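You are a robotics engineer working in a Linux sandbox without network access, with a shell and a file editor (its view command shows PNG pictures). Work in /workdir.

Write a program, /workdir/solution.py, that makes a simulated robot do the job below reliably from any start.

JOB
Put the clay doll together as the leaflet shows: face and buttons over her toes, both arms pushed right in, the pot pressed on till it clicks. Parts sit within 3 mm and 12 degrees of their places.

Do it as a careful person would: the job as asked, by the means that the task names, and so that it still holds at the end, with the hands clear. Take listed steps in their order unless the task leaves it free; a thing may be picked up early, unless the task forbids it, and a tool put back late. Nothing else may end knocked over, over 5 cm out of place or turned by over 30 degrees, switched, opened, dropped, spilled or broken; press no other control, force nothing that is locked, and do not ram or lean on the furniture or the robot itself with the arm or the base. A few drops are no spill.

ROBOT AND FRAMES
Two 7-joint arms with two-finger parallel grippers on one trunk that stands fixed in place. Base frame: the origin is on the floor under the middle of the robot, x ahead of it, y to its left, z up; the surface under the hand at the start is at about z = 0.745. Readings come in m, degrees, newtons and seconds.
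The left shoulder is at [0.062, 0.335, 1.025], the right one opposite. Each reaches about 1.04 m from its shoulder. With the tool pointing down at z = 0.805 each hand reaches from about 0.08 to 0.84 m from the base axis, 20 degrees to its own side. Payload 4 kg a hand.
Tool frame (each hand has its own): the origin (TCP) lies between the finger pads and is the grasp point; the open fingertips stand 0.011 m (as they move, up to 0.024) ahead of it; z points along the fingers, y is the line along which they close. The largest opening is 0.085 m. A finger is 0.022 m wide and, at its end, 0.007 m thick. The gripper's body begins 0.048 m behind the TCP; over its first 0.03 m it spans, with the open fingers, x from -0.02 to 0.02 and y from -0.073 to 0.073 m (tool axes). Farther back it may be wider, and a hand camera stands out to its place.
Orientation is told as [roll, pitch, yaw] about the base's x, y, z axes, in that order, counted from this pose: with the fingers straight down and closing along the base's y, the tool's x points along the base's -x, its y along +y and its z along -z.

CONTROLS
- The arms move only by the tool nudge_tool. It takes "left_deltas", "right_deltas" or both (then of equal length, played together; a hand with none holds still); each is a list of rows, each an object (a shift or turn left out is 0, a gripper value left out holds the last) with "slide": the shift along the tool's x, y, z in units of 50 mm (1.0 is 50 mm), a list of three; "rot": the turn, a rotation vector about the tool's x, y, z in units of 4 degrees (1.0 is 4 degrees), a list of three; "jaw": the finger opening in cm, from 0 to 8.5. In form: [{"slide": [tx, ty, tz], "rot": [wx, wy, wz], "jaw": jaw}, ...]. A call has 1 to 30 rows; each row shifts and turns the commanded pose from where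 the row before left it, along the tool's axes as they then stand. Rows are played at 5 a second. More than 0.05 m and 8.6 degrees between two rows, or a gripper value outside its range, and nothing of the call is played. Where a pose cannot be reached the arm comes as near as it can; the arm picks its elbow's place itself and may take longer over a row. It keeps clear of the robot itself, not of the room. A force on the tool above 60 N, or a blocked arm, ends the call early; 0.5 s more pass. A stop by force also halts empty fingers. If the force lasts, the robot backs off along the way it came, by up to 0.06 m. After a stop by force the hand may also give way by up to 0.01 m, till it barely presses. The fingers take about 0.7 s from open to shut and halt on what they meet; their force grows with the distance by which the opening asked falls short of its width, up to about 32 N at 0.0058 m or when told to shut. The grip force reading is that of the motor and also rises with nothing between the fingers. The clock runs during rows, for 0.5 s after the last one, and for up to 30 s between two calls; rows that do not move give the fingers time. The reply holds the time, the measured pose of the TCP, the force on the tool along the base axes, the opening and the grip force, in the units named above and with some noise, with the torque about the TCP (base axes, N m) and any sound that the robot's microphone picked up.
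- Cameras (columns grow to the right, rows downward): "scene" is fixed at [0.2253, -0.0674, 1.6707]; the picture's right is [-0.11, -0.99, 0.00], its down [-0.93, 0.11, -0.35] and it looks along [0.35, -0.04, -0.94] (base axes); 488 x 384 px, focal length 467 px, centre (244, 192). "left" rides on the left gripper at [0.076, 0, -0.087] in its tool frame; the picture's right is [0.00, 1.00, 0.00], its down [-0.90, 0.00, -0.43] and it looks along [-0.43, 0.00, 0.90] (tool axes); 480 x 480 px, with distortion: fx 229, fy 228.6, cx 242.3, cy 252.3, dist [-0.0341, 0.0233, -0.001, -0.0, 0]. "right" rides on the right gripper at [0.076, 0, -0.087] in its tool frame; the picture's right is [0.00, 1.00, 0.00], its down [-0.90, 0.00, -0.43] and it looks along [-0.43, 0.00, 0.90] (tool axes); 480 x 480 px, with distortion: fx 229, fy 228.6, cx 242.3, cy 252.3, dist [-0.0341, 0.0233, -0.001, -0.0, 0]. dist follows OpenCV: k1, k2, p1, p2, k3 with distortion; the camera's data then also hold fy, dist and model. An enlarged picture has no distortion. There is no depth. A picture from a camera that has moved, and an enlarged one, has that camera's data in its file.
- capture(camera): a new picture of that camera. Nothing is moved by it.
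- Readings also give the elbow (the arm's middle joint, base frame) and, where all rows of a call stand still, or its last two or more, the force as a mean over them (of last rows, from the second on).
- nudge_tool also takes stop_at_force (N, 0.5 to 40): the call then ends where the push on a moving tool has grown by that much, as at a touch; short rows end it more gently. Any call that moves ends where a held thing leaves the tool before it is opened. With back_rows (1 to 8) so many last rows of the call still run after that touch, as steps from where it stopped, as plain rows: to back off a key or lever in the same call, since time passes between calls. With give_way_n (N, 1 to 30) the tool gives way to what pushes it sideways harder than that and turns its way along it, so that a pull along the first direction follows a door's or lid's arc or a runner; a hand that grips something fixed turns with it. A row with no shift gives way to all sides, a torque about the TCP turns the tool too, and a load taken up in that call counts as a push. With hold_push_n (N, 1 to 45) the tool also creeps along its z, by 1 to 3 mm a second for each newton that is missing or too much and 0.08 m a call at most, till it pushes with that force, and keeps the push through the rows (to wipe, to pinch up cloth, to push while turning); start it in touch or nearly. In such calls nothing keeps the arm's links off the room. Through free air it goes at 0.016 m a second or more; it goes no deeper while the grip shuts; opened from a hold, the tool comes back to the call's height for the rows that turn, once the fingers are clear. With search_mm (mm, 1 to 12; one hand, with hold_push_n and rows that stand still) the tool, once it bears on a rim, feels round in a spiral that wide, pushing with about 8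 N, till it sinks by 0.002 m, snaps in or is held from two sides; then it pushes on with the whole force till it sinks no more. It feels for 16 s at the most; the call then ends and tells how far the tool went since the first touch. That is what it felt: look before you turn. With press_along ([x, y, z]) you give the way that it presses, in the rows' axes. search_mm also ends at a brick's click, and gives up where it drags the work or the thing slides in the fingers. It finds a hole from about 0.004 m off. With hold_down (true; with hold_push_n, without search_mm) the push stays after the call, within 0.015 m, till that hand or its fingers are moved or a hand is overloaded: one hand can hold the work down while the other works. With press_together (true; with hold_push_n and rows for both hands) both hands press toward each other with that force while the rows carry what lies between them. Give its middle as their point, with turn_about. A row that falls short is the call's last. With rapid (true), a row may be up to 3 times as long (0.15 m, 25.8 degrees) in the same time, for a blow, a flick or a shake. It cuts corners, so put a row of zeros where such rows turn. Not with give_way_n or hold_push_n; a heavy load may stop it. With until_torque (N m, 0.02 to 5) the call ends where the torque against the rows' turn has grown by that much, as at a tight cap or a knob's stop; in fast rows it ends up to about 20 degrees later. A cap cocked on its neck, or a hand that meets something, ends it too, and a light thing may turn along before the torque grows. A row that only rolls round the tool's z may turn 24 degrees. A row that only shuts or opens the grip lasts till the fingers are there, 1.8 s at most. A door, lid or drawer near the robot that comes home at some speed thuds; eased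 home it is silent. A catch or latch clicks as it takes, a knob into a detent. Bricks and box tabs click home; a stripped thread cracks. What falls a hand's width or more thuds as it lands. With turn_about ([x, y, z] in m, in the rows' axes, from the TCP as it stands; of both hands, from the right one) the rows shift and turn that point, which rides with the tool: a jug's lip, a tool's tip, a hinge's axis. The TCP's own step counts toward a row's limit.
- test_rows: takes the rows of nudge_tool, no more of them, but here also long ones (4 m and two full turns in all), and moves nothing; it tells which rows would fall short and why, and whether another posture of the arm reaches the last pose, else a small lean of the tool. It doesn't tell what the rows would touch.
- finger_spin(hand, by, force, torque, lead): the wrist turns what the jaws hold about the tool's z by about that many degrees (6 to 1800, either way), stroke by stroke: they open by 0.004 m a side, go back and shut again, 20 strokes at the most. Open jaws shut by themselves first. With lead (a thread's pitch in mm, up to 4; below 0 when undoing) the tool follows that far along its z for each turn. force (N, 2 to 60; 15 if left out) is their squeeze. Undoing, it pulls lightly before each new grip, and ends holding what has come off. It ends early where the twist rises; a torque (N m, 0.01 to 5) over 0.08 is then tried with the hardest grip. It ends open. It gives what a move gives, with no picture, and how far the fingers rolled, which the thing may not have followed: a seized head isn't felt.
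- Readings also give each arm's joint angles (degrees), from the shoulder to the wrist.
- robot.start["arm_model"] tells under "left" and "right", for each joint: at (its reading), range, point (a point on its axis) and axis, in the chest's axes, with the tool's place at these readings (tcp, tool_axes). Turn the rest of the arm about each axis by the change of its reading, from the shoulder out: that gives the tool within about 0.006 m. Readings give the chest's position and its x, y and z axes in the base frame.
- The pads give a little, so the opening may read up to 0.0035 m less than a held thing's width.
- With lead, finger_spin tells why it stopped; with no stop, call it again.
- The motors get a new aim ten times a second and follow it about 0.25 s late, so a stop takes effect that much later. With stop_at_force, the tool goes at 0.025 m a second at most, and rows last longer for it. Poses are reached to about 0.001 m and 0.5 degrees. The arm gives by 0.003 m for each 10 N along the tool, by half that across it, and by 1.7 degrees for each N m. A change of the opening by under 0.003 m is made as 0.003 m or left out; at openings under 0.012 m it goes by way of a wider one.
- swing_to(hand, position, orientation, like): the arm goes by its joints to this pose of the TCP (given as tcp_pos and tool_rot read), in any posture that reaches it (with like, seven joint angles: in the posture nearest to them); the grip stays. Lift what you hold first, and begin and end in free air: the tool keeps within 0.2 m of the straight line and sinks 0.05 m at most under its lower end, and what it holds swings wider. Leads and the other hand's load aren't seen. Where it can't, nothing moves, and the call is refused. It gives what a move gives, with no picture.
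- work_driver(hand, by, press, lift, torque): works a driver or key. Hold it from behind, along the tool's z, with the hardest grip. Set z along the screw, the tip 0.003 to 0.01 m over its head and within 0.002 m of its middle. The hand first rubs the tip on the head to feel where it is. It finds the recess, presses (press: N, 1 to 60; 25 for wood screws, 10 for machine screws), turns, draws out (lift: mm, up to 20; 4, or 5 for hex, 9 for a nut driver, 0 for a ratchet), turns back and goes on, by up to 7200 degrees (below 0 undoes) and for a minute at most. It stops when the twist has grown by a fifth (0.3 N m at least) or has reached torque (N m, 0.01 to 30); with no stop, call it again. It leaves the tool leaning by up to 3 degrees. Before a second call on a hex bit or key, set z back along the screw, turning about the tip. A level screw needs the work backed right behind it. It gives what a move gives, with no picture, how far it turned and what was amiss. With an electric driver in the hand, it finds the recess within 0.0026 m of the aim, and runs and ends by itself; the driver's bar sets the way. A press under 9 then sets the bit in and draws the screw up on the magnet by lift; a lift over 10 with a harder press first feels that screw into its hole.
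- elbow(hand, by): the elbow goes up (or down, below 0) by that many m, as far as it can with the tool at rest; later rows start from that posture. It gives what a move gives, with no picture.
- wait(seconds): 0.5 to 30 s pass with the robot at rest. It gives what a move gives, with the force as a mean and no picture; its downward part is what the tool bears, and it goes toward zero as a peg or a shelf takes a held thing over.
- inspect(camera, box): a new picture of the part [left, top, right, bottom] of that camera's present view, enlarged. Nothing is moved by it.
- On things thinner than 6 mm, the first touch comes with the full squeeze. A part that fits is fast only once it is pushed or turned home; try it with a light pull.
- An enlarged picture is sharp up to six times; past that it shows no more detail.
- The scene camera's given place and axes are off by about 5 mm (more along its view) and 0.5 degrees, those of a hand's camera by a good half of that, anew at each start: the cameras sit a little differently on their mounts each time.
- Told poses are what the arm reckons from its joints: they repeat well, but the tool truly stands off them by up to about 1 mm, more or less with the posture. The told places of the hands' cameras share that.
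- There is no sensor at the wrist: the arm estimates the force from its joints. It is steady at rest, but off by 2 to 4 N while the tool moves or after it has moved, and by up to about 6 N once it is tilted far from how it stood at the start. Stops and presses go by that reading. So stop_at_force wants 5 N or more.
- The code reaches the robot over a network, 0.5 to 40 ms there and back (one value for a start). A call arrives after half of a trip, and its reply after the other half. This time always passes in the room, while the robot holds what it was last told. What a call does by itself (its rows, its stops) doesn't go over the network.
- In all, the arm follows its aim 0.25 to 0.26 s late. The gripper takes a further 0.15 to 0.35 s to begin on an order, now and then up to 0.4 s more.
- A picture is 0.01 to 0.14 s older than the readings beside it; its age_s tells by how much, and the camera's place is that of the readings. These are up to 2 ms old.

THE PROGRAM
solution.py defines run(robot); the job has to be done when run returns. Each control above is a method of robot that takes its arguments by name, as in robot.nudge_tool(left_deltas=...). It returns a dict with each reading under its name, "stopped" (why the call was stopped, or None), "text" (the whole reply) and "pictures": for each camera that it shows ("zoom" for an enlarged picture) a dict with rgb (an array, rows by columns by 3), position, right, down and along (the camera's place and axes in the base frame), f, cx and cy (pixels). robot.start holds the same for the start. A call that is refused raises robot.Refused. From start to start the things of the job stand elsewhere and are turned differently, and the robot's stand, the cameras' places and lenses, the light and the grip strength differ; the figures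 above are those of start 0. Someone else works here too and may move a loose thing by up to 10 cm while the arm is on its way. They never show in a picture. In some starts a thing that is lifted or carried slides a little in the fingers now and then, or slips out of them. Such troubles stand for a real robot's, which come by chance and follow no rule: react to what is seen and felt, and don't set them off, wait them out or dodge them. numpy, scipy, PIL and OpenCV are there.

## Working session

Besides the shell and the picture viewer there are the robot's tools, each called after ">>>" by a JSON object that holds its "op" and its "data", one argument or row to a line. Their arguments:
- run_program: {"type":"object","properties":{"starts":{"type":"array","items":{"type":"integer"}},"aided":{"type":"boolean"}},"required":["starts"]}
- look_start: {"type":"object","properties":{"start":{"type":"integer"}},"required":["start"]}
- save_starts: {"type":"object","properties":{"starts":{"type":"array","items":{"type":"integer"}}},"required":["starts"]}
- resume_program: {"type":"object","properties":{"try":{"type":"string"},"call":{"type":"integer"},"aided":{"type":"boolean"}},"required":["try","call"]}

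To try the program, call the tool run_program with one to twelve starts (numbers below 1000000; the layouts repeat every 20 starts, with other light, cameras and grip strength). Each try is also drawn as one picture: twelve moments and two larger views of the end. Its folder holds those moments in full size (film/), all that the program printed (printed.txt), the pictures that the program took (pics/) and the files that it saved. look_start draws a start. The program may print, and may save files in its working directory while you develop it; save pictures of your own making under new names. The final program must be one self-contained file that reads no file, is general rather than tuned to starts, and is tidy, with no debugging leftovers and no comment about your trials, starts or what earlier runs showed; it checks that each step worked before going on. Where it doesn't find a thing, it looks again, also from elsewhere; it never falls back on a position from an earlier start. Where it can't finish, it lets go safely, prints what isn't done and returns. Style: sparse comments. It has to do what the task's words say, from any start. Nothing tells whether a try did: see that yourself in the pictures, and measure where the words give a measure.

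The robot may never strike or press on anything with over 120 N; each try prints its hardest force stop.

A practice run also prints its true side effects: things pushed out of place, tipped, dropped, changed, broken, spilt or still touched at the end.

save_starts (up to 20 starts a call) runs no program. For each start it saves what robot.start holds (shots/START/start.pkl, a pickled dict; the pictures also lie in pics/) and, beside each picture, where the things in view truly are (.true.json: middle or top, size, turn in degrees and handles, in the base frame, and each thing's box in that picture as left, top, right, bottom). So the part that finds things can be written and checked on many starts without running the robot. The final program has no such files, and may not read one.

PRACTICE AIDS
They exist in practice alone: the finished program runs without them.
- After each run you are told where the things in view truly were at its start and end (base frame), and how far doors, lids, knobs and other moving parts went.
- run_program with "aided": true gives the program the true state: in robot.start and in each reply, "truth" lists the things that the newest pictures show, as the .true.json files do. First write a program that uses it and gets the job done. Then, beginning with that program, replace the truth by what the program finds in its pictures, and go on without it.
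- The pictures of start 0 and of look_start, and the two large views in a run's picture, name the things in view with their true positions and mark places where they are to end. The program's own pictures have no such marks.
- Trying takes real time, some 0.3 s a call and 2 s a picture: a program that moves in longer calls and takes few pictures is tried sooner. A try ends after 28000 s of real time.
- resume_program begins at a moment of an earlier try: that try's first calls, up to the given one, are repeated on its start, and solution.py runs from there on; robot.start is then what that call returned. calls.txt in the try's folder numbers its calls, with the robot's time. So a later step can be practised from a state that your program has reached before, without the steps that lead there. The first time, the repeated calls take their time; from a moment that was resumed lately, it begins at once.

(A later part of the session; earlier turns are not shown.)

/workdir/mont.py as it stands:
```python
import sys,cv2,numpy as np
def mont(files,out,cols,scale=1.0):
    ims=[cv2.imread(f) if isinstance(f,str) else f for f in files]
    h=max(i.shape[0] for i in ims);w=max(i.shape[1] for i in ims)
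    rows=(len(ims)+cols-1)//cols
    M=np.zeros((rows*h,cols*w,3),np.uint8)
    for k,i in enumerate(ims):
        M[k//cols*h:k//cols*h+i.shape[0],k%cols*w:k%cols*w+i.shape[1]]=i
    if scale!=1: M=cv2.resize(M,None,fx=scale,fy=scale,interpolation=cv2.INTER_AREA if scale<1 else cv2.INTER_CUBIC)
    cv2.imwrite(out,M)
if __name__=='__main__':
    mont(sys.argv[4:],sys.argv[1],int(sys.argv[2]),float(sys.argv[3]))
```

>>> {"op": "run_program", "data": {
  "starts": [34,16,36,45,49,51,53],
  "aided": true
}}

```text
start 34: the program ran to its end; ended at 1258 s after 830 calls; force stops 0; side effects: none; picture: runs/034_start34/film.png
truly, at the start (base frame, m): doll skirt middle [0.678, 0.19, 0.788], turned -90.0 degrees; doll belt middle [0.573, 0.27, 0.767], turned -90.0 degrees; doll bodice middle [0.678, 0.27, 0.779], turned -90.0 degrees; doll necklace middle [0.573, 0.19, 0.766], turned -90.0 degrees; doll head middle [0.63, -0.039, 0.772], turned 161.0 degrees; head pad middle [0.573, -0.14, 0.766], turned -90.0 degrees; raised arm middle [0.678, -0.114, 0.83], turned -90.0 degrees; lowered arm middle [0.67, -0.153, 0.789], turned -90.0 degrees; doll pot middle [0.747, 0.022, 0.767], turned 97.0 degrees; doll plinth middle [0.628, 0.065, 0.835], turned -90.0 degrees; doll board middle [0.628, 0.065, 0.778], turned -90.0 degrees
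truly, at the end (base frame, m): doll skirt middle [0.626, 0.062, 0.794], turned -87.0 degrees; doll belt middle [0.625, 0.063, 0.823], turned -88.0 degrees; doll bodice middle [0.625, 0.063, 0.843], turned -88.0 degrees; doll necklace middle [0.625, 0.063, 0.862], turned -88.0 degrees; doll head middle [0.63, 0.063, 0.883], turned -88.0 degrees; head pad middle [0.625, 0.063, 0.903], turned -88.0 degrees; raised arm middle [0.625, 0.086, 0.877], turned -91.0 degrees; lowered arm middle [0.618, 0.04, 0.835], turned -85.0 degrees; doll pot middle [0.625, 0.062, 0.92], turned 107.0 degrees; doll plinth middle [0.625, 0.062, 0.835], turned -88.0 degrees; doll board middle [0.628, 0.065, 0.778], turned -90.0 degrees; orange t-shirt middle [0.771, 0.505, 0.777], its own corners (two of the hem, then the upper outer ends) [[0.692, 0.5, 0.746], [0.764, 0.508, 0.746], [0.82, 0.406, 0.746], [0.716, 0.582, 0.746]], the middle of its top edge [0.855, 0.482, 0.75], 20% lying open
the lowered arm's peg won't go in. | The doll is together. 1916s cpu 166s 353MB

start 16: the program ran to its end; ended at 1169 s after 765 calls; force stops 0; side effects: none; picture: runs/034_start16/film.png
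truly, at the start (base frame, m): doll skirt middle [0.528, -0.01, 0.788], turned -90.0 degrees; doll belt middle [0.423, 0.07, 0.767], turned -90.0 degrees; doll bodice middle [0.528, 0.07, 0.779], turned -90.0 degrees; doll necklace middle [0.423, -0.01, 0.766], turned -90.0 degrees; doll head middle [0.444, -0.268, 0.773], turned -127.0 degrees; head pad middle [0.423, -0.34, 0.766], turned -90.0 degrees; raised arm middle [0.528, -0.314, 0.83], turned -90.0 degrees; lowered arm middle [0.52, -0.353, 0.789], turned -90.0 degrees; doll pot middle [0.592, -0.244, 0.767], turned -46.0 degrees; doll plinth middle [0.478, -0.135, 0.835], turned -90.0 degrees; doll board middle [0.478, -0.135, 0.778], turned -90.0 degrees; doll leaflet middle [0.749, -0.099, 0.878], turned -96.0 degrees; orange t-shirt middle [0.621, 0.305, 0.777], its own corners (two of the hem, then the upper outer ends) [[0.542, 0.3, 0.746], [0.614, 0.308, 0.746], [0.67, 0.206, 0.746], [0.566, 0.382, 0.746]], the middle of its top edge [0.705, 0.282, 0.75], 20% lying open
truly, at the end (base frame, m): doll skirt middle [0.48, -0.133, 0.794], turned -89.0 degrees; doll belt middle [0.48, -0.133, 0.823], turned -89.0 degrees; doll bodice middle [0.48, -0.133, 0.843], turned -89.0 degrees; doll necklace middle [0.48, -0.133, 0.862], turned -89.0 degrees; doll head middle [0.485, -0.133, 0.883], turned -89.0 degrees; head pad middle [0.479, -0.133, 0.903], turned -89.0 degrees; raised arm middle [0.481, -0.11, 0.876], turned -92.0 degrees; lowered arm middle [0.473, -0.155, 0.834], turned -88.0 degrees; doll pot middle [0.48, -0.133, 0.92], turned -32.0 degrees; orange t-shirt middle [0.621, 0.305, 0.777], its own corners (two of the hem, then the upper outer ends) [[0.542, 0.3, 0.746], [0.614, 0.308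, 0.746], [0.67, 0.206, 0.746], [0.566, 0.382, 0.746]], the middle of its top edge [0.705, 0.282, 0.75], 20% lying open; doll plinth middle [0.48, -0.133, 0.835], turned -90.0 degrees; doll board middle [0.478, -0.135, 0.778], turned -90.0 degrees
The doll is together. 1583s cpu 156s 323MB

start 36: the program ran to its end; ended at 4042 s after 1735 calls; force stops 0; side effects: none; picture: runs/034_start36/film.png
truly, at the start (base frame, m): doll skirt middle [0.528, -0.01, 0.788], turned -90.0 degrees; doll belt middle [0.423, 0.07, 0.767], turned -90.0 degrees; doll bodice middle [0.528, 0.07, 0.779], turned -90.0 degrees; doll necklace middle [0.423, -0.01, 0.766], turned -90.0 degrees; doll head middle [0.444, -0.269, 0.773], turned -127.0 degrees; head pad middle [0.423, -0.34, 0.766], turned -90.0 degrees; raised arm middle [0.528, -0.314, 0.83], turned -90.0 degrees; lowered arm middle [0.52, -0.353, 0.789], turned -90.0 degrees; doll pot middle [0.592, -0.244, 0.767], turned -46.0 degrees; doll plinth middle [0.478, -0.135, 0.835], turned -90.0 degrees; doll board middle [0.478, -0.135, 0.778], turned -90.0 degrees; doll leaflet middle [0.749, -0.099, 0.878], turned -96.0 degrees; orange t-shirt middle [0.621, 0.304, 0.777], its own corners (two of the hem, then the upper outer ends) [[0.542, 0.3, 0.746], [0.614, 0.308, 0.746], [0.67, 0.206, 0.746], [0.566, 0.381, 0.746]], the middle of its top edge [0.705, 0.282, 0.75], 20% lying open
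truly, at the end (base frame, m): doll skirt middle [0.568, -0.199, 0.794], turned -60.0 degrees; doll belt middle [0.569, -0.198, 0.823], turned -60.0 degrees; doll bodice middle [0.569, -0.198, 0.843], turned -60.0 degrees; doll necklace middle [0.568, -0.199, 0.862], turned -150.0 degrees; doll head middle [0.573, -0.196, 0.883], turned -60.0 degrees; head pad middle [0.569, -0.198, 0.903], turned 30.0 degrees; raised arm middle [0.653, -0.366, 0.83], turned -78.0 degrees; lowered arm middle [0.653, -0.406, 0.789], turned -79.0 degrees; doll pot middle [0.569, -0.199, 0.92], turned 61.0 degrees; doll plinth middle [0.569, -0.199, 0.835], turned -59.0 degrees; orange t-shirt middle [0.621, 0.304, 0.777], its own corners (two of the hem, then the upper outer ends) [[0.542, 0.3, 0.746], [0.614, 0.308, 0.746], [0.67, 0.206, 0.746], [0.566, 0.381, 0.746]], the middle of its top edge [0.705, 0.282, 0.75], 20% lying open; doll board middle [0.565, -0.202, 0.778], turned -77.0 degrees
e pad isn't where it was. | the pad isn't where it was. | the pad isn't where it was. | the raised arm isn't where it was. | the raised arm is nowhere to be seen. | the doll isn't where it was. | the raised arm is nowhere to be seen. | the raised arm is nowhere to be seen. | the raised arm is nowhere to be seen. | the raised arm is nowhere to be seen. | the raised arm is nowhere to be seen. | the raised arm is nowhere to be seen. | Not done: raised arm, lowered arm (the doll isn't where it was). 4178s cpu 473s 396MB

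start 45: the program ran to its end; ended at 1134 s after 762 calls; force stops 0; side effects: none; picture: runs/034_start45/film.png
truly, at the start (base frame, m): doll skirt middle [0.678, 0.04, 0.788], turned -90.0 degrees; doll belt middle [0.573, 0.12, 0.767], turned -90.0 degrees; doll bodice middle [0.678, 0.12, 0.779], turned -90.0 degrees; doll necklace middle [0.573, 0.04, 0.766], turned -90.0 degrees; doll head middle [0.713, -0.119, 0.772], turned -14.0 degrees; head pad middle [0.573, -0.29, 0.766], turned -90.0 degrees; raised arm middle [0.678, -0.264, 0.83], turned -90.0 degrees; lowered arm middle [0.67, -0.303, 0.789], turned -90.0 degrees; doll pot middle [0.565, -0.183, 0.767], turned 25.0 degrees; doll plinth middle [0.628, -0.085, 0.835], turned -90.0 degrees; doll board middle [0.628, -0.085, 0.778], turned -90.0 degrees
truly, at the end (base frame, m): doll skirt middle [0.63, -0.086, 0.794], turned -93.0 degrees; doll belt middle [0.63, -0.086, 0.823], turned -93.0 degrees; doll bodice middle [0.63, -0.086, 0.843], turned -93.0 degrees; doll necklace middle [0.63, -0.087, 0.862], turned -92.0 degrees; doll head middle [0.635, -0.087, 0.883], turned -92.0 degrees; head pad middle [0.63, -0.087, 0.903], turned -90.0 degrees; raised arm middle [0.632, -0.063, 0.876], turned -92.0 degrees; lowered arm middle [0.621, -0.108, 0.835], turned -89.0 degrees; doll pot middle [0.63, -0.086, 0.92], turned 16.0 degrees; doll plinth middle [0.63, -0.086, 0.835], turned -92.0 degrees; orange t-shirt middle [0.771, 0.355, 0.777], its own corners (two of the hem, then the upper outer ends) [[0.692, 0.35, 0.746], [0.764, 0.358, 0.746], [0.82, 0.256, 0.746], [0.716, 0.432, 0.746]], the middle of its top edge [0.855, 0.332, 0.75], 20% lying open; doll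 board middle [0.628, -0.085, 0.778], turned -90.0 degrees
The doll is together. 1666s cpu 153s 340MB

start 49: the program ran to its end; ended at 1129 s after 754 calls; force stops 0; side effects: none; picture: runs/034_start49/film.png
truly, at the start (base frame, m): doll skirt middle [0.628, 0.14, 0.788], turned -90.0 degrees; doll belt middle [0.523, 0.22, 0.767], turned -90.0 degrees; doll bodice middle [0.628, 0.22, 0.779], turned -90.0 degrees; doll necklace middle [0.523, 0.14, 0.766], turned -90.0 degrees; doll head middle [0.693, 0.019, 0.772], turned 86.0 degrees; head pad middle [0.523, -0.19, 0.766], turned -90.0 degrees; raised arm middle [0.628, -0.164, 0.83], turned -90.0 degrees; lowered arm middle [0.62, -0.203, 0.789], turned -90.0 degrees; doll pot middle [0.654, -0.115, 0.767], turned -36.0 degrees; doll plinth middle [0.578, 0.015, 0.835], turned -90.0 degrees; doll board middle [0.578, 0.015, 0.778], turned -90.0 degrees
truly, at the end (base frame, m): doll skirt middle [0.581, 0.016, 0.794], turned -89.0 degrees; doll belt middle [0.581, 0.016, 0.823], turned -88.0 degrees; doll bodice middle [0.581, 0.016, 0.843], turned -88.0 degrees; doll necklace middle [0.581, 0.016, 0.862], turned -88.0 degrees; doll head middle [0.586, 0.016, 0.883], turned -88.0 degrees; raised arm middle [0.582, 0.04, 0.876], turned -91.0 degrees; lowered arm middle [0.573, -0.006, 0.834], turned -92.0 degrees; doll pot middle [0.581, 0.016, 0.92], turned -54.0 degrees; doll plinth middle [0.581, 0.016, 0.835], turned -89.0 degrees; orange t-shirt middle [0.721, 0.454, 0.777], its own corners (two of the hem, then the upper outer ends) [[0.642, 0.45, 0.746], [0.714, 0.458, 0.746], [0.77, 0.356, 0.746], [0.666, 0.531, 0.746]], the middle of its top edge [0.805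, 0.432, 0.75], 20% lying open; doll board middle [0.578, 0.015, 0.778], turned -90.0 degrees
The doll is together. 1632s cpu 147s 356MB

start 51: the program ran to its end; ended at 1113 s after 744 calls; force stops 0; side effects: none; picture: runs/034_start51/film.png
truly, at the start (base frame, m): doll skirt middle [0.628, 0.09, 0.788], turned -90.0 degrees; doll belt middle [0.523, 0.17, 0.767], turned -90.0 degrees; doll bodice middle [0.628, 0.17, 0.779], turned -90.0 degrees; doll necklace middle [0.523, 0.09, 0.766], turned -90.0 degrees; doll head middle [0.561, -0.165, 0.772], turned 143.0 degrees; head pad middle [0.523, -0.24, 0.766], turned -90.0 degrees; raised arm middle [0.628, -0.214, 0.83], turned -90.0 degrees; lowered arm middle [0.62, -0.253, 0.789], turned -90.0 degrees; doll pot middle [0.664, -0.094, 0.767], turned 144.0 degrees; doll plinth middle [0.578, -0.035, 0.835], turned -90.0 degrees; doll board middle [0.578, -0.035, 0.778], turned -90.0 degrees; orange t-shirt middle [0.721, 0.405, 0.777], its own corners (two of the hem, then the upper outer ends) [[0.642, 0.4, 0.746], [0.714, 0.408, 0.746], [0.77, 0.306, 0.746], [0.666, 0.482, 0.746]], the middle of its top edge [0.805, 0.382, 0.75], 20% lying open; doll leaflet middle [0.839, 0.039, 0.878], turned -91.0 degrees
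truly, at the end (base frame, m): doll skirt middle [0.58, -0.033, 0.794], turned -91.0 degrees; doll belt middle [0.579, -0.033, 0.823], turned -91.0 degrees; doll bodice middle [0.579, -0.033, 0.843], turned -91.0 degrees; doll necklace middle [0.579, -0.033, 0.862], turned -91.0 degrees; doll head middle [0.584, -0.034, 0.883], turned -91.0 degrees; raised arm middle [0.581, -0.01, 0.876], turned -94.0 degrees; lowered arm middle [0.571, -0.056, 0.835], turned -91.0 degrees; doll pot middle [0.579, -0.034, 0.92], turned 124.0 degrees; orange t-shirt middle [0.721, 0.405, 0.777], its own corners (two of the hem, then the upper outer ends) [[0.642, 0.4, 0.746], [0.714, 0.408, 0.746], [0.77, 0.306, 0.746], [0.666, 0.482, 0.746]], the middle of its top edge [0.805, 0.382, 0.75], 20% lying open; doll plinth middle [0.579, -0.034, 0.835], turned -91.0 degrees; doll board middle [0.578, -0.035, 0.778], turned -90.0 degrees
The doll is together. 1541s cpu 157s 346MB

start 53: the program ran to its end; ended at 1110 s after 765 calls; force stops 0; side effects: none; picture: runs/034_start53/film.png
truly, at the start (base frame, m): doll skirt middle [0.528, 0.09, 0.788], turned -90.0 degrees; doll belt middle [0.423, 0.17, 0.767], turned -90.0 degrees; doll bodice middle [0.528, 0.17, 0.779], turned -90.0 degrees; doll necklace middle [0.423, 0.09, 0.766], turned -90.0 degrees; doll head middle [0.571, -0.068, 0.772], turned 153.0 degrees; head pad middle [0.423, -0.24, 0.766], turned -90.0 degrees; raised arm middle [0.528, -0.214, 0.83], turned -90.0 degrees; lowered arm middle [0.52, -0.253, 0.789], turned -90.0 degrees; doll pot middle [0.455, -0.164, 0.767], turned -146.0 degrees; doll plinth middle [0.478, -0.035, 0.835], turned -90.0 degrees; doll board middle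 [0.478, -0.035, 0.778], turned -90.0 degrees; doll leaflet middle [0.73, -0.087, 0.878], turned -88.0 degrees; orange t-shirt middle [0.621, 0.405, 0.777], its own corners (two of the hem, then the upper outer ends) [[0.542, 0.4, 0.746], [0.614, 0.408, 0.746], [0.67, 0.306, 0.746], [0.566, 0.482, 0.746]], the middle of its top edge [0.705, 0.382, 0.75], 20% lying open
truly, at the end (base frame, m): doll skirt middle [0.48, -0.034, 0.794], turned -91.0 degrees; doll belt middle [0.48, -0.034, 0.823], turned -91.0 degrees; doll bodice middle [0.48, -0.034, 0.843], turned -91.0 degrees; doll necklace middle [0.48, -0.034, 0.862], turned -91.0 degrees; doll head middle [0.485, -0.034, 0.883], turned -91.0 degrees; head pad middle [0.48, -0.034, 0.903], turned -91.0 degrees; raised arm middle [0.481, -0.011, 0.876], turned -91.0 degrees; lowered arm middle [0.472, -0.056, 0.834], turned -92.0 degrees; doll pot middle [0.48, -0.035, 0.92], turned -178.0 degrees; orange t-shirt middle [0.621, 0.405, 0.777], its own corners (two of the hem, then the upper outer ends) [[0.542, 0.4, 0.746], [0.614, 0.408, 0.746], [0.67, 0.306, 0.746], [0.566, 0.482, 0.746]], the middle of its top edge [0.705, 0.382, 0.75], 20% lying open; doll plinth middle [0.48, -0.035, 0.835], turned -89.0 degrees; doll board middle [0.478, -0.035, 0.778], turned -90.0 degrees; doll leaflet middle [0.73, -0.087, 0.878], turned -88.0 degrees
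The doll is together. 1569s cpu 152s 350MB
```

```bash
cd /workdir; grep "TROUBLE\|SAVED\|>>>\| ! " runs/034_start36/log.txt | cut -c1-90 | head -40; ./tb 034_start36 9 8 1 travel
```

```text
[55 81s] >>> FIND
[65 98s] >>> FIND
[74 117s] === SAVED survey
[145 222s] === SAVED skirt
[214 324s] === SAVED belt
[281 422s] === SAVED bodice
[315 486s] TROUBLE in call : nudge_tool was refused: row 1 steps farther than a row can; n
[366 565s] === SAVED necklace
[382 605s] >>> HAND_OVER
[395 635s] TROUBLE in grasp : the head isn't where it was
[402 653s] >>> HAND_OVER
[413 681s] TROUBLE in grasp : the head isn't where it was
[420 699s] >>> HAND_OVER
[431 724s] TROUBLE in grasp : the head isn't where it was
[437 737s] >>> HAND_OVER
[447 765s] TROUBLE in grasp : the head isn't where it was
[454 782s] >>> HAND_OVER
[463 806s] TROUBLE in grasp : the head isn't where it was
[469 819s] >>> HAND_OVER
[549 951s] === SAVED head
[565 987s] TROUBLE in carry_out : the doll isn't where it was
[569 1000s] >>> FIND_DOLL
[582 1028s] TROUBLE in carry_out : the doll isn't where it was
[584 1036s] >>> FIND_DOLL
[593 1050s] >>> HAND_OVER
[604 1088s] TROUBLE in grasp : the pad isn't where it was
[610 1112s] >>> HAND_OVER
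[620 1140s] TROUBLE in grasp : the pad isn't where it was
[626 1159s] >>> HAND_OVER
[637 1188s] TROUBLE in grasp : the pad isn't where it was
[644 1207s] >>> HAND_OVER
[654 1238s] TROUBLE in grasp : the pad isn't where it was
[657 1254s]   ! nudge_tool {'stopped': 'stopped in row 22 (right hand): the held thing lef
[657 1254s] TROUBLE in play : the pad slipped out of the fingers
[663 1269s] >>> FIND
[728 1380s] === SAVED pad
[783 1461s]   ! nudge_tool {'heard': 'snap'}
[792 1481s] === SAVED pot
[799 1512s] TROUBLE in grasp : the raised arm isn't where it was
[807 1530s] >>> FIND
[295 455s] shut 0.022 [-1.6 0.5 2.7]
[298 458s] present 0.84 0.42 necklace [421.63 -9.92 787.4] [0.44 -0.44 0.05] d[-1.39 0.05 -0.1] yaw 0.0 tilt 0
[303 473s] present 0.49 0.91 plinth [479.22 -137.87 758.89] [-0.04 -0.02 2.53] d[2.19 -2.81 3.89] yaw 2.0 tilt 0
[309 478s] present 0.58 0.90 necklace [479. -99.8 928.22] [0.84 0.48 2.66] d[0.04 0.15 -0.28] yaw -87.0 tilt 1
[309 478s] present 0.55 0.90 necklace [478.96 -99.77 928.23] [0.76 0.74 2.62] d[0.01 0.18 -0.27] yaw -87.0 tilt 1
[309 478s] REL [3.54 35.46 64.68] [0.8 0.76 1.15] doll 1.5 d[-0.63 -0.38 4.57] yaw 2.0 tilt 0
[315 486s] present 0.56 0.96 necklace [476.48 -135.34 923.16] [0.05 -1.68 14.34] d[-0.62 -0.37 -0.34] yaw -76.0 tilt 2
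[315 486s] present 0.57 0.97 necklace [476.5 -135.38 923.05] [-0.01 -1.57 14.43] d[-0.59 -0.4 -0.45] yaw -76.0 tilt 2
[315 486s] REL [0.17 -0.03 59.56] [0.04 -1.56 12.96] doll 1.5 d[-0.64 -0.41 4.49] yaw 2.0 tilt 0
[315 486s] TROUBLE in call : nudge_tool was refused: row 1 steps farther than a row can; nothing moved
[320 501s] present 0.84 0.87 necklace [448.36 -406.87 1009.18] [-3.42 1.24 -0.1] d[-0.56 -0.66 -0.33] yaw 270.0 tilt 4
[324 510s] present 0.88 0.87 plinth [480.99 -136.86 758.8] [-0.04 -0.03 2.19] d[3.94 -1.8 3.8] yaw 2.0 tilt 0
[330 515s] present 0.61 0.87 necklace [486.53 -97.56 931.48] [-0.58 -0.26 2.42] d[-0.49 0.47 2.98] yaw -88.0 tilt 1
[330 515s] present 0.80 0.90 necklace [486.42 -98.06 929.72] [-0.45 -0.27 2.31] d[-0.6 -0.03 1.22] yaw -88.0 tilt 1
[330 515s] REL [11.16 37.06 70.01] [-0.41 -0.24 0.27] doll 2.0 d[-0.37 -0.56 0.74] yaw 2.0 tilt 0
[336 523s] present 0.73 0.92 necklace [476.63 -135. 920.45] [0.11 0.24 1.61] d[-0.36 -0.01 0.95] yaw -88.0 tilt 0
[336 523s] present 0.77 0.93 necklace [476.53 -135.34 919.3] [0.07 0.33 2.03] d[-0.45 -0.35 -0.2] yaw -88.0 tilt 0
[336 523s] REL [-0.05 0.11 60.77] [0.12 0.36 0.05] doll 2.0 d[-0.36 -0.52 -0.47] yaw 2.0 tilt 0
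```

```bash
cd /workdir && ./lg 034_start36 0 74 "travel|sightings|^ " | cut -c1-130; ./lg 034_start36 375 415 "travel|Trying" | cut -c1-130;  ./lg 034_start36 549 657 "travel|Trying" | cut -c1-130 | head -42
```

```text
[10 29s] trim left [-0.68 1.82 -0.8] [-0. -0. 0.] [0.19 0.83 0.83 0.82 0.83 0.78]
[16 36s] trim right [-2.91 -5.22 -4.06] [0. 0. 0.] [0.82 0.81 0.75 0.78 0.84 0.84]
[21 40s] board [477.1 -137.42 755.53] [0. 0. -0.16] d[-0.9 -2.42 0.83] yaw 0.0 tilt 0 leaflet [653.1 -91.42 745.] [0. 0. -6.] TRUE
[55 81s] present 0.88 0.93 plinth [477.72 -135.54 755.24] [-0. 0. 0.12] d[-0.28 -0.54 0.24] yaw 0.0 tilt 0
[55 81s] present 0.82 0.86 skirt [528.01 -10.32 763.24] [-0. -0. 0.14] d[0.01 -0.32 0.24] yaw 0.0 tilt 0
[55 81s] present 0.85 0.82 belt [422.86 69.87 763.24] [-0. 0. -0.19] d[-0.14 -0.13 0.24] yaw 0.0 tilt 0
[55 81s] present 0.69 0.85 bodice [527.99 69.71 763.24] [-0. -0. -0.24] d[-0.3 -0.29 0.24] yaw 0.0 tilt 0
[55 81s] present 0.81 0.95 necklace [422.64 -10.17 763.24] [-0. 0. -0.06] d[-0.36 -0.17 0.74] yaw 0.0 tilt 0
[55 81s] ABSENT 0.05 0.16 head [422.74 -255.26 763.24] [-0. 0. -0.08] d[-16.41 13.73 7.24] yaw -37.0 tilt 137
[55 81s] present 0.93 0.80 pad [422.61 -340.4 763.24] [-0. 0. -0.08] d[-0.39 -0.4 0.74] yaw 0.0 tilt 0
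[55 81s] ABSENT 0.04 0.00 pot [527.74 -255.42 763.24] [-0. 0. -0.08] d[-64.26 -11.42 8.74] yaw 44.0 tilt 0
[55 81s] present 0.76 0.77 raised arm [527.64 -322.42 802.74] [-1.9 0. -0.08] d[-0.35 -1.41 -0.4] yaw 0.0 tilt 2
[55 81s] present 0.73 0.84 lowered arm [527.6 -348.42 802.74] [1.9 0. -0.08] d[0.9 0.44 0.97] yaw 0.0 tilt 2
[55 81s] trim left [-0.69 1.26 -0.65] [-0.32 0.01 0.03]
[55 81s] trim right [-3.12 -5.39 -4.02] [-0.08 0.16 0.18]
[55 81s] >>> FIND
[65 98s] present 0.62 0.73 head [440.97 -281.21 784.56] [136.66 -2.91 145.59] d[-0.95 0.51 -0.54] yaw -37.0 tilt 137
[65 98s] >>> FIND
[74 117s] present 0.96 0.63 pot [591.41 -244.45 754.64] [0.11 0.2 71.38] d[-0.56 -0.42 0.14] yaw 44.0 tilt 0
[74 117s] === SAVED survey
[379 602s] shut 0.0364 [-0.8 -1.1 -0.2]
[382 605s] present 0.75 0.74 head [439.29 -283.27 809.7] [136.97 -2.59 146.68] d[-1.86 -1.61 -1.5] yaw -34.0 tilt 135
[382 605s] >>> HAND_OVER
[389 621s] present 0.77 0.59 head [421.26 -84.38 866.32] [71.58 7.57 168.8] d[-1.02 -0.49 -1.] yaw 154.0 tilt 72
[389 621s] GRASP head left az -107 tilt 62 axis [-0.71 -0.71 -0.] centre in tool [3.36 -3.43 13.53]
[393 632s] present 0.83 0.80 head [424.79 -84.13 872.53] [73.35 5.97 170.34] d[2.27 -0.18 4.87] yaw 154.0 tilt 72
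[395 635s] TROUBLE in grasp : the head isn't where it was
[402 653s] present 0.75 0.75 head [460.71 -404.41 1042.68] [147.41 22.72 -67.63] d[-0.15 0.08 -0.4] yaw 125.0 tilt 140
[402 653s] >>> HAND_OVER
[407 668s] present 0.80 0.64 head [418.99 -85.4 869.14] [86.63 9.22 165.91] d[-0.69 -0.73 -1.65] yaw 114.0 tilt 85
[407 668s] GRASP head left az -118 tilt 68 axis [-0.71 -0.71 -0.] centre in tool [-2.36 -3.43 18.71]
[411 678s] present 0.83 0.78 head [422.22 -84.29 875.28] [86.75 6.57 166.55] d[2.37 0.37 4.68] yaw 115.0 tilt 85
[413 681s] TROUBLE in grasp : the head isn't where it was
[549 951s] present 0.80 0.68 head [475.45 -135.83 864.91] [-0.04 -0.01 1.85] d[-0.7 -0.66 -1.09] yaw 3.0 tilt 0
[549 951s] SEAT head True [0.11 0.03 0.14]
[549 951s] === SAVED head
[549 951s] GRASP pad right az 75 tilt 36 axis [0.97 -0.26 -0.] centre in tool [-7.89 -0. 21.09]
[552 967s] present 0.93 0.93 pad [422.42 -339.85 762.95] [-0.01 0. 0.21] d[-0.58 0.16 0.45] yaw 0.0 tilt 0
[554 969s] present 0.89 0.92 pad [422.22 -339.87 762.69] [-0.01 0.01 0.12] d[-0.78 0.13 0.19] yaw 0.0 tilt 0
[559 975s] shut 0.0239 [-1.4 -0.1 -0.7]
[562 979s] present 0.93 0.77 pad [421.6 -340.54 787.68] [-0.32 0.61 0.09] d[-0.36 0.47 -0.82] yaw 0.0 tilt 0
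[565 987s] ABSENT 0.25 0.92 plinth [477.27 -138.02 758.59] [-0.04 -0.02 2.64] d[0.25 -2.96 3.59] yaw 2.0 tilt 0
[565 987s] TROUBLE in carry_out : the doll isn't where it was
[569 1000s] >>> FIND_DOLL
[576 1008s] present 0.55 0.86 plinth [476.54 -135.29 755.14] [-0.03 -0.01 2.78] d[-0.47 -0.24 0.14] yaw 2.0 tilt 0
[578 1015s] present 0.88 0.79 pad [449.15 -409.55 1013.67] [-15.99 4.39 -0.44] d[-0.59 -0.59 -0.98] yaw 1.0 tilt 16
[582 1028s] ABSENT 0.25 0.92 plinth [477.22 -137.78 758.42] [-0.04 -0.02 2.06] d[0.19 -2.72 3.42] yaw 2.0 tilt 0
[582 1028s] TROUBLE in carry_out : the doll isn't where it was
[584 1036s] >>> FIND_DOLL
[591 1042s] present 0.58 0.86 plinth [476.33 -135.54 755.21] [-0.03 -0.01 2.82] d[-0.69 -0.5 0.21] yaw 2.0 tilt 0
[593 1050s] present 0.91 0.71 pad [449.43 -409.39 1013.51] [-16.11 4.5 -0.47] d[-0.29 -0.42 -1.14] yaw 1.0 tilt 16
[593 1050s] >>> HAND_OVER
[598 1071s] present 0.90 0.32 pad [500.23 -64.96 939.6] [-68.02 -46.2 149.82] d[-0.58 -0.24 -0.5] yaw 90.0 tilt 73
[598 1071s] GRASP pad left az -74 tilt 84 axis [-0.26 0.97 0.] centre in tool [6.71 0. 19.47]
[602 1086s] present 0.87 0.29 pad [506.13 -62.79 944.82] [-66.04 -45.56 148.24] d[5.31 2.96 4.81] yaw 90.0 tilt 73
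[604 1088s] TROUBLE in grasp : the pad isn't where it was
[610 1112s] present 0.84 0.65 pad [450.71 -406.11 1012.84] [-16.54 2.38 -0.44] d[-0.14 -0.12 -1.81] yaw 0.0 tilt 16
[610 1112s] >>> HAND_OVER
[614 1126s] present 0.81 0.40 pad [499.5 -64.65 940.55] [-95.94 32.85 171.41] d[-0.82 -0.12 -0.76] yaw -89.0 tilt 93
[614 1126s] GRASP pad left az -107 tilt 84 axis [0.5 0.87 0.] centre in tool [-7.09 0. 19.3]
[618 1138s] present 0.83 0.80 pad [504.3 -63.52 946.78] [-94.03 34.16 175.12] d[4.14 0.99 5.58] yaw -89.0 tilt 93
[620 1140s] TROUBLE in grasp : the pad isn't where it was
[626 1159s] present 0.93 0.74 pad [450.09 -406.03 1012.98] [-15.97 4.81 -1.42] d[-0.6 -0.08 -1.67] yaw 0.0 tilt 16
[626 1159s] >>> HAND_OVER
[632 1179s] present 0.80 0.41 pad [419.93 -64.4 869.83] [-72.44 -55.98 116.12] d[0.32 0.34 -0.58] yaw 50.0 tilt 81
[632 1179s] GRASP pad left az -119 tilt 70 axis [-0. -1. -0.] centre in tool [-6.71 0. 19.47]
[635 1186s] present 0.89 0.80 pad [422.55 -64.58 875.28] [-73.04 -55.78 117.29] d[2.96 0.13 4.85] yaw 50.0 tilt 81
[637 1188s] TROUBLE in grasp : the pad isn't where it was
[644 1207s] present 0.85 0.65 pad [451.04 -404.26 1012.18] [-17.49 5.3 -0.86] d[-0.64 -0.21 -1.5] yaw 1.0 tilt 16
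[644 1207s] >>> HAND_OVER
[648 1222s] present 0.84 0.26 pad [500.51 -64.96 939.75] [-82.54 -19.96 159.5] d[-0.56 -0.26 -0.83] yaw 92.0 tilt 83
[648 1222s] GRASP pad left az -86 tilt 88 axis [0. 1. 0.] centre in tool [6.89 0. 19.36]
[652 1235s] present 0.84 0.83 pad [506.39 -62.42 945.44] [-83.27 -19.66 163.08] d[5.51 2.21 4.83] yaw 92.0 tilt 83
[654 1238s] TROUBLE in grasp : the pad isn't where it was
[657 1254s] ! nudge_tool {'stopped': 'stopped in row 22 (right hand): the held thing left the tool; the commanded pose is now the 
```

```bash
cd /workdir && grep -h "trim" runs/03*/log.txt | awk 'NR%4==1||NR%4==2' | sed -E 's/^\[[0-9]+ [0-9]+s\] trim //; s/ +/ /g; s/\] \[[-0. ]+\] \[/ | /' | awk '{m=1; for(i=NF-5;i<=NF;i++){v=$i+0; if(v<m)m=v}; if(m<0.62) print}'; ./py mont.py /tmp/a.png 1 1 runs/034_start36/d0010*fingers* runs/034_start36/d0016*fingers*
```

```text
left [3.32 1.34 0.76] [ 0. -0. -0.03] [0.83 0.81 0.83 0.79 0.86 0.82]
right [-0.42 -1.49 -2.47] [-0. 0.01 0.01] [0.82 0.84 0.72 0.77 0.85 0.84]
left [-0.7 0.65 4.36] [ 0.16 -0.21 -0. ]
right [-1.79 1.09 -1.83] [-0.01 -0.21 0.19]
left [-1.27 0.17 0.11] [0.12 0.18 0. ]
right [-1.56 -1.87 -4.77] [ 0.17 0.15 -0.14]
left [-0.32 0.59 -0.12] [-0.25 -0.1 0.24]
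right [-3.36 2.47 0.76] [0.11 0.09 0.01]
left [5.82 0.27 5.4 ] [-0.11 -0.12 -0.21]
right [ 0.81 -1.57 3.75] [ 0.09 -0.09 -0.02]
left [ 4.68 -0.67 -4.16] [-0.04 -0.08 0.02]
right [-2.76 2.95 6.68] [ 0.18 0.15 -0.01]
left [0.96 0.41 2.39] [ 0.1 0.03 -0.01]
right [-0.46 2.34 -2.78] [0.11 0.09 0.22]
left [-0.57 1.59 -1.81] [ 0.06 -0.06 0.28]
right [ 1.24 0.53 -6.56] [ 0.26 -0.13 0.26]
left [-2.53 2.84 2.52] [0.02 0.09 0.03] [0.83 0.84 0.86 0.84 0.92 0.82]
right [-2.65 -1.5 -2.15] [ 0.01 -0. 0.01] [0.83 0.83 0.77 0.78 0.83 0.82]
left [ 0.41 -2.2 -1.49] [ 0. -0.06 0.04] [0.83 0.83 0.84 0.83 0.86 0.74]
right [0.68 3.89 0.29] [-0.01 0.02 -0.02] [0.81 0.82 0.72 0.7 0.72 0.8 ]
left [ 1.49 -2.43 3.69] [-0.03 -0.01 0.03] [0.83 0.66 0.85 0.85 0.87 0.89]
right [1.15 0.49 2.28] [-0.02 -0.02 0. ] [0.78 0.81 0.79 0.82 0.86 0.83]
left [3.5 1.34 0.48] [-0. -0.01 -0.05] [0.82 0.83 0.83 0.84 0.86 0.84]
right [-0.31 -1.3 -2.57] [-0. 0.01 0.01] [0.53 0.83 0.74 0.74 0.82 0.8 ]
left [ 0.43 -0.32 -3.01] [-0.01 0.01 -0.02] [0.84 0.83 0.84 0.85 0.86 0.86]
right [-3.12 -2.31 0.05] [-0. 0.1 0.05] [0.75 0.81 0.77 0.85 0.92 0.85]
left [0.99 0.21 2.39 | 0.85 0.38 0.84 0.79 0.87 0.91]
right [-0.55 2.17 -2.81] [0.01 0.05 0.05] [0.82 0.81 0.83 0.82 0.77 0.74]
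left [-4.16 1.68 0.9 ] [ 0.01 -0.02 0. ] [0.84 0.83 0.85 0.83 0.9 0.76]
right [ 1.55 -3.59 2.23] [ 0.02 -0.04 0.08] [0.8 0.81 0.79 0.73 0.8 0.9 ]
left [-1.81 -4.01 -2.17] [ 0. 0. -0.03] [0.48 0.4 0.54 0.43 0.4 0.43]
right [-0.12 -1.3 -4.47] [ 0. -0.03 -0.02] [0.8 0.82 0.68 0.82 0.75 0.71]
left [ 1.73 -2.5 3.59] [-0.03 -0.02 0.02] [0.82 0.66 0.85 0.85 0.87 0.88]
right [1.46 0.75 2.18] [-0.02 -0.03 0.01] [0.78 0.8 0.78 0.83 0.87 0.83]
left [-1.04 0.03 1.98 | 0.83 0.83 0.85 0.84 0.85 0.8 ]
left [ 0.33 -0.45 -2.83 | 0.82 0.84 0.83 0.84 0.83 0.8 ]
right [ 1.15 -3.69 2.26 | 0.82 0.82 0.78 0.75 0.79 0.9 ]
right [-0.29 -1.6 -4.13 | 0.8 0.8 0.81 0.83 0.72 0.7 ]
left [2.4 1.96 2.2  | 0.74 0.6 0.77 0.82 0.77 0.54]
left [1.24 3.8 6.44 | 0.85 0.83 0.85 0.86 0.87 0.8 ]
left [-0.99 -0.17 4.45 | 0.84 0.79 0.86 0.85 0.92 0.9 ]
right [-2.01 1.3 -1.85 | 0.81 0.48 0.66 0.8 0.76 0.72]
left [-0.68 1.82 -0.8  | 0.19 0.83 0.83 0.82 0.83 0.78]
left [-2.7 -2.56 4.28 | 0.82 0.83 0.88 0.85 0.94 0.8 ]
right [ 0.06 -0.69 -5.93 | 0.81 0.81 0.78 0.77 0.79 0.8 ]
```

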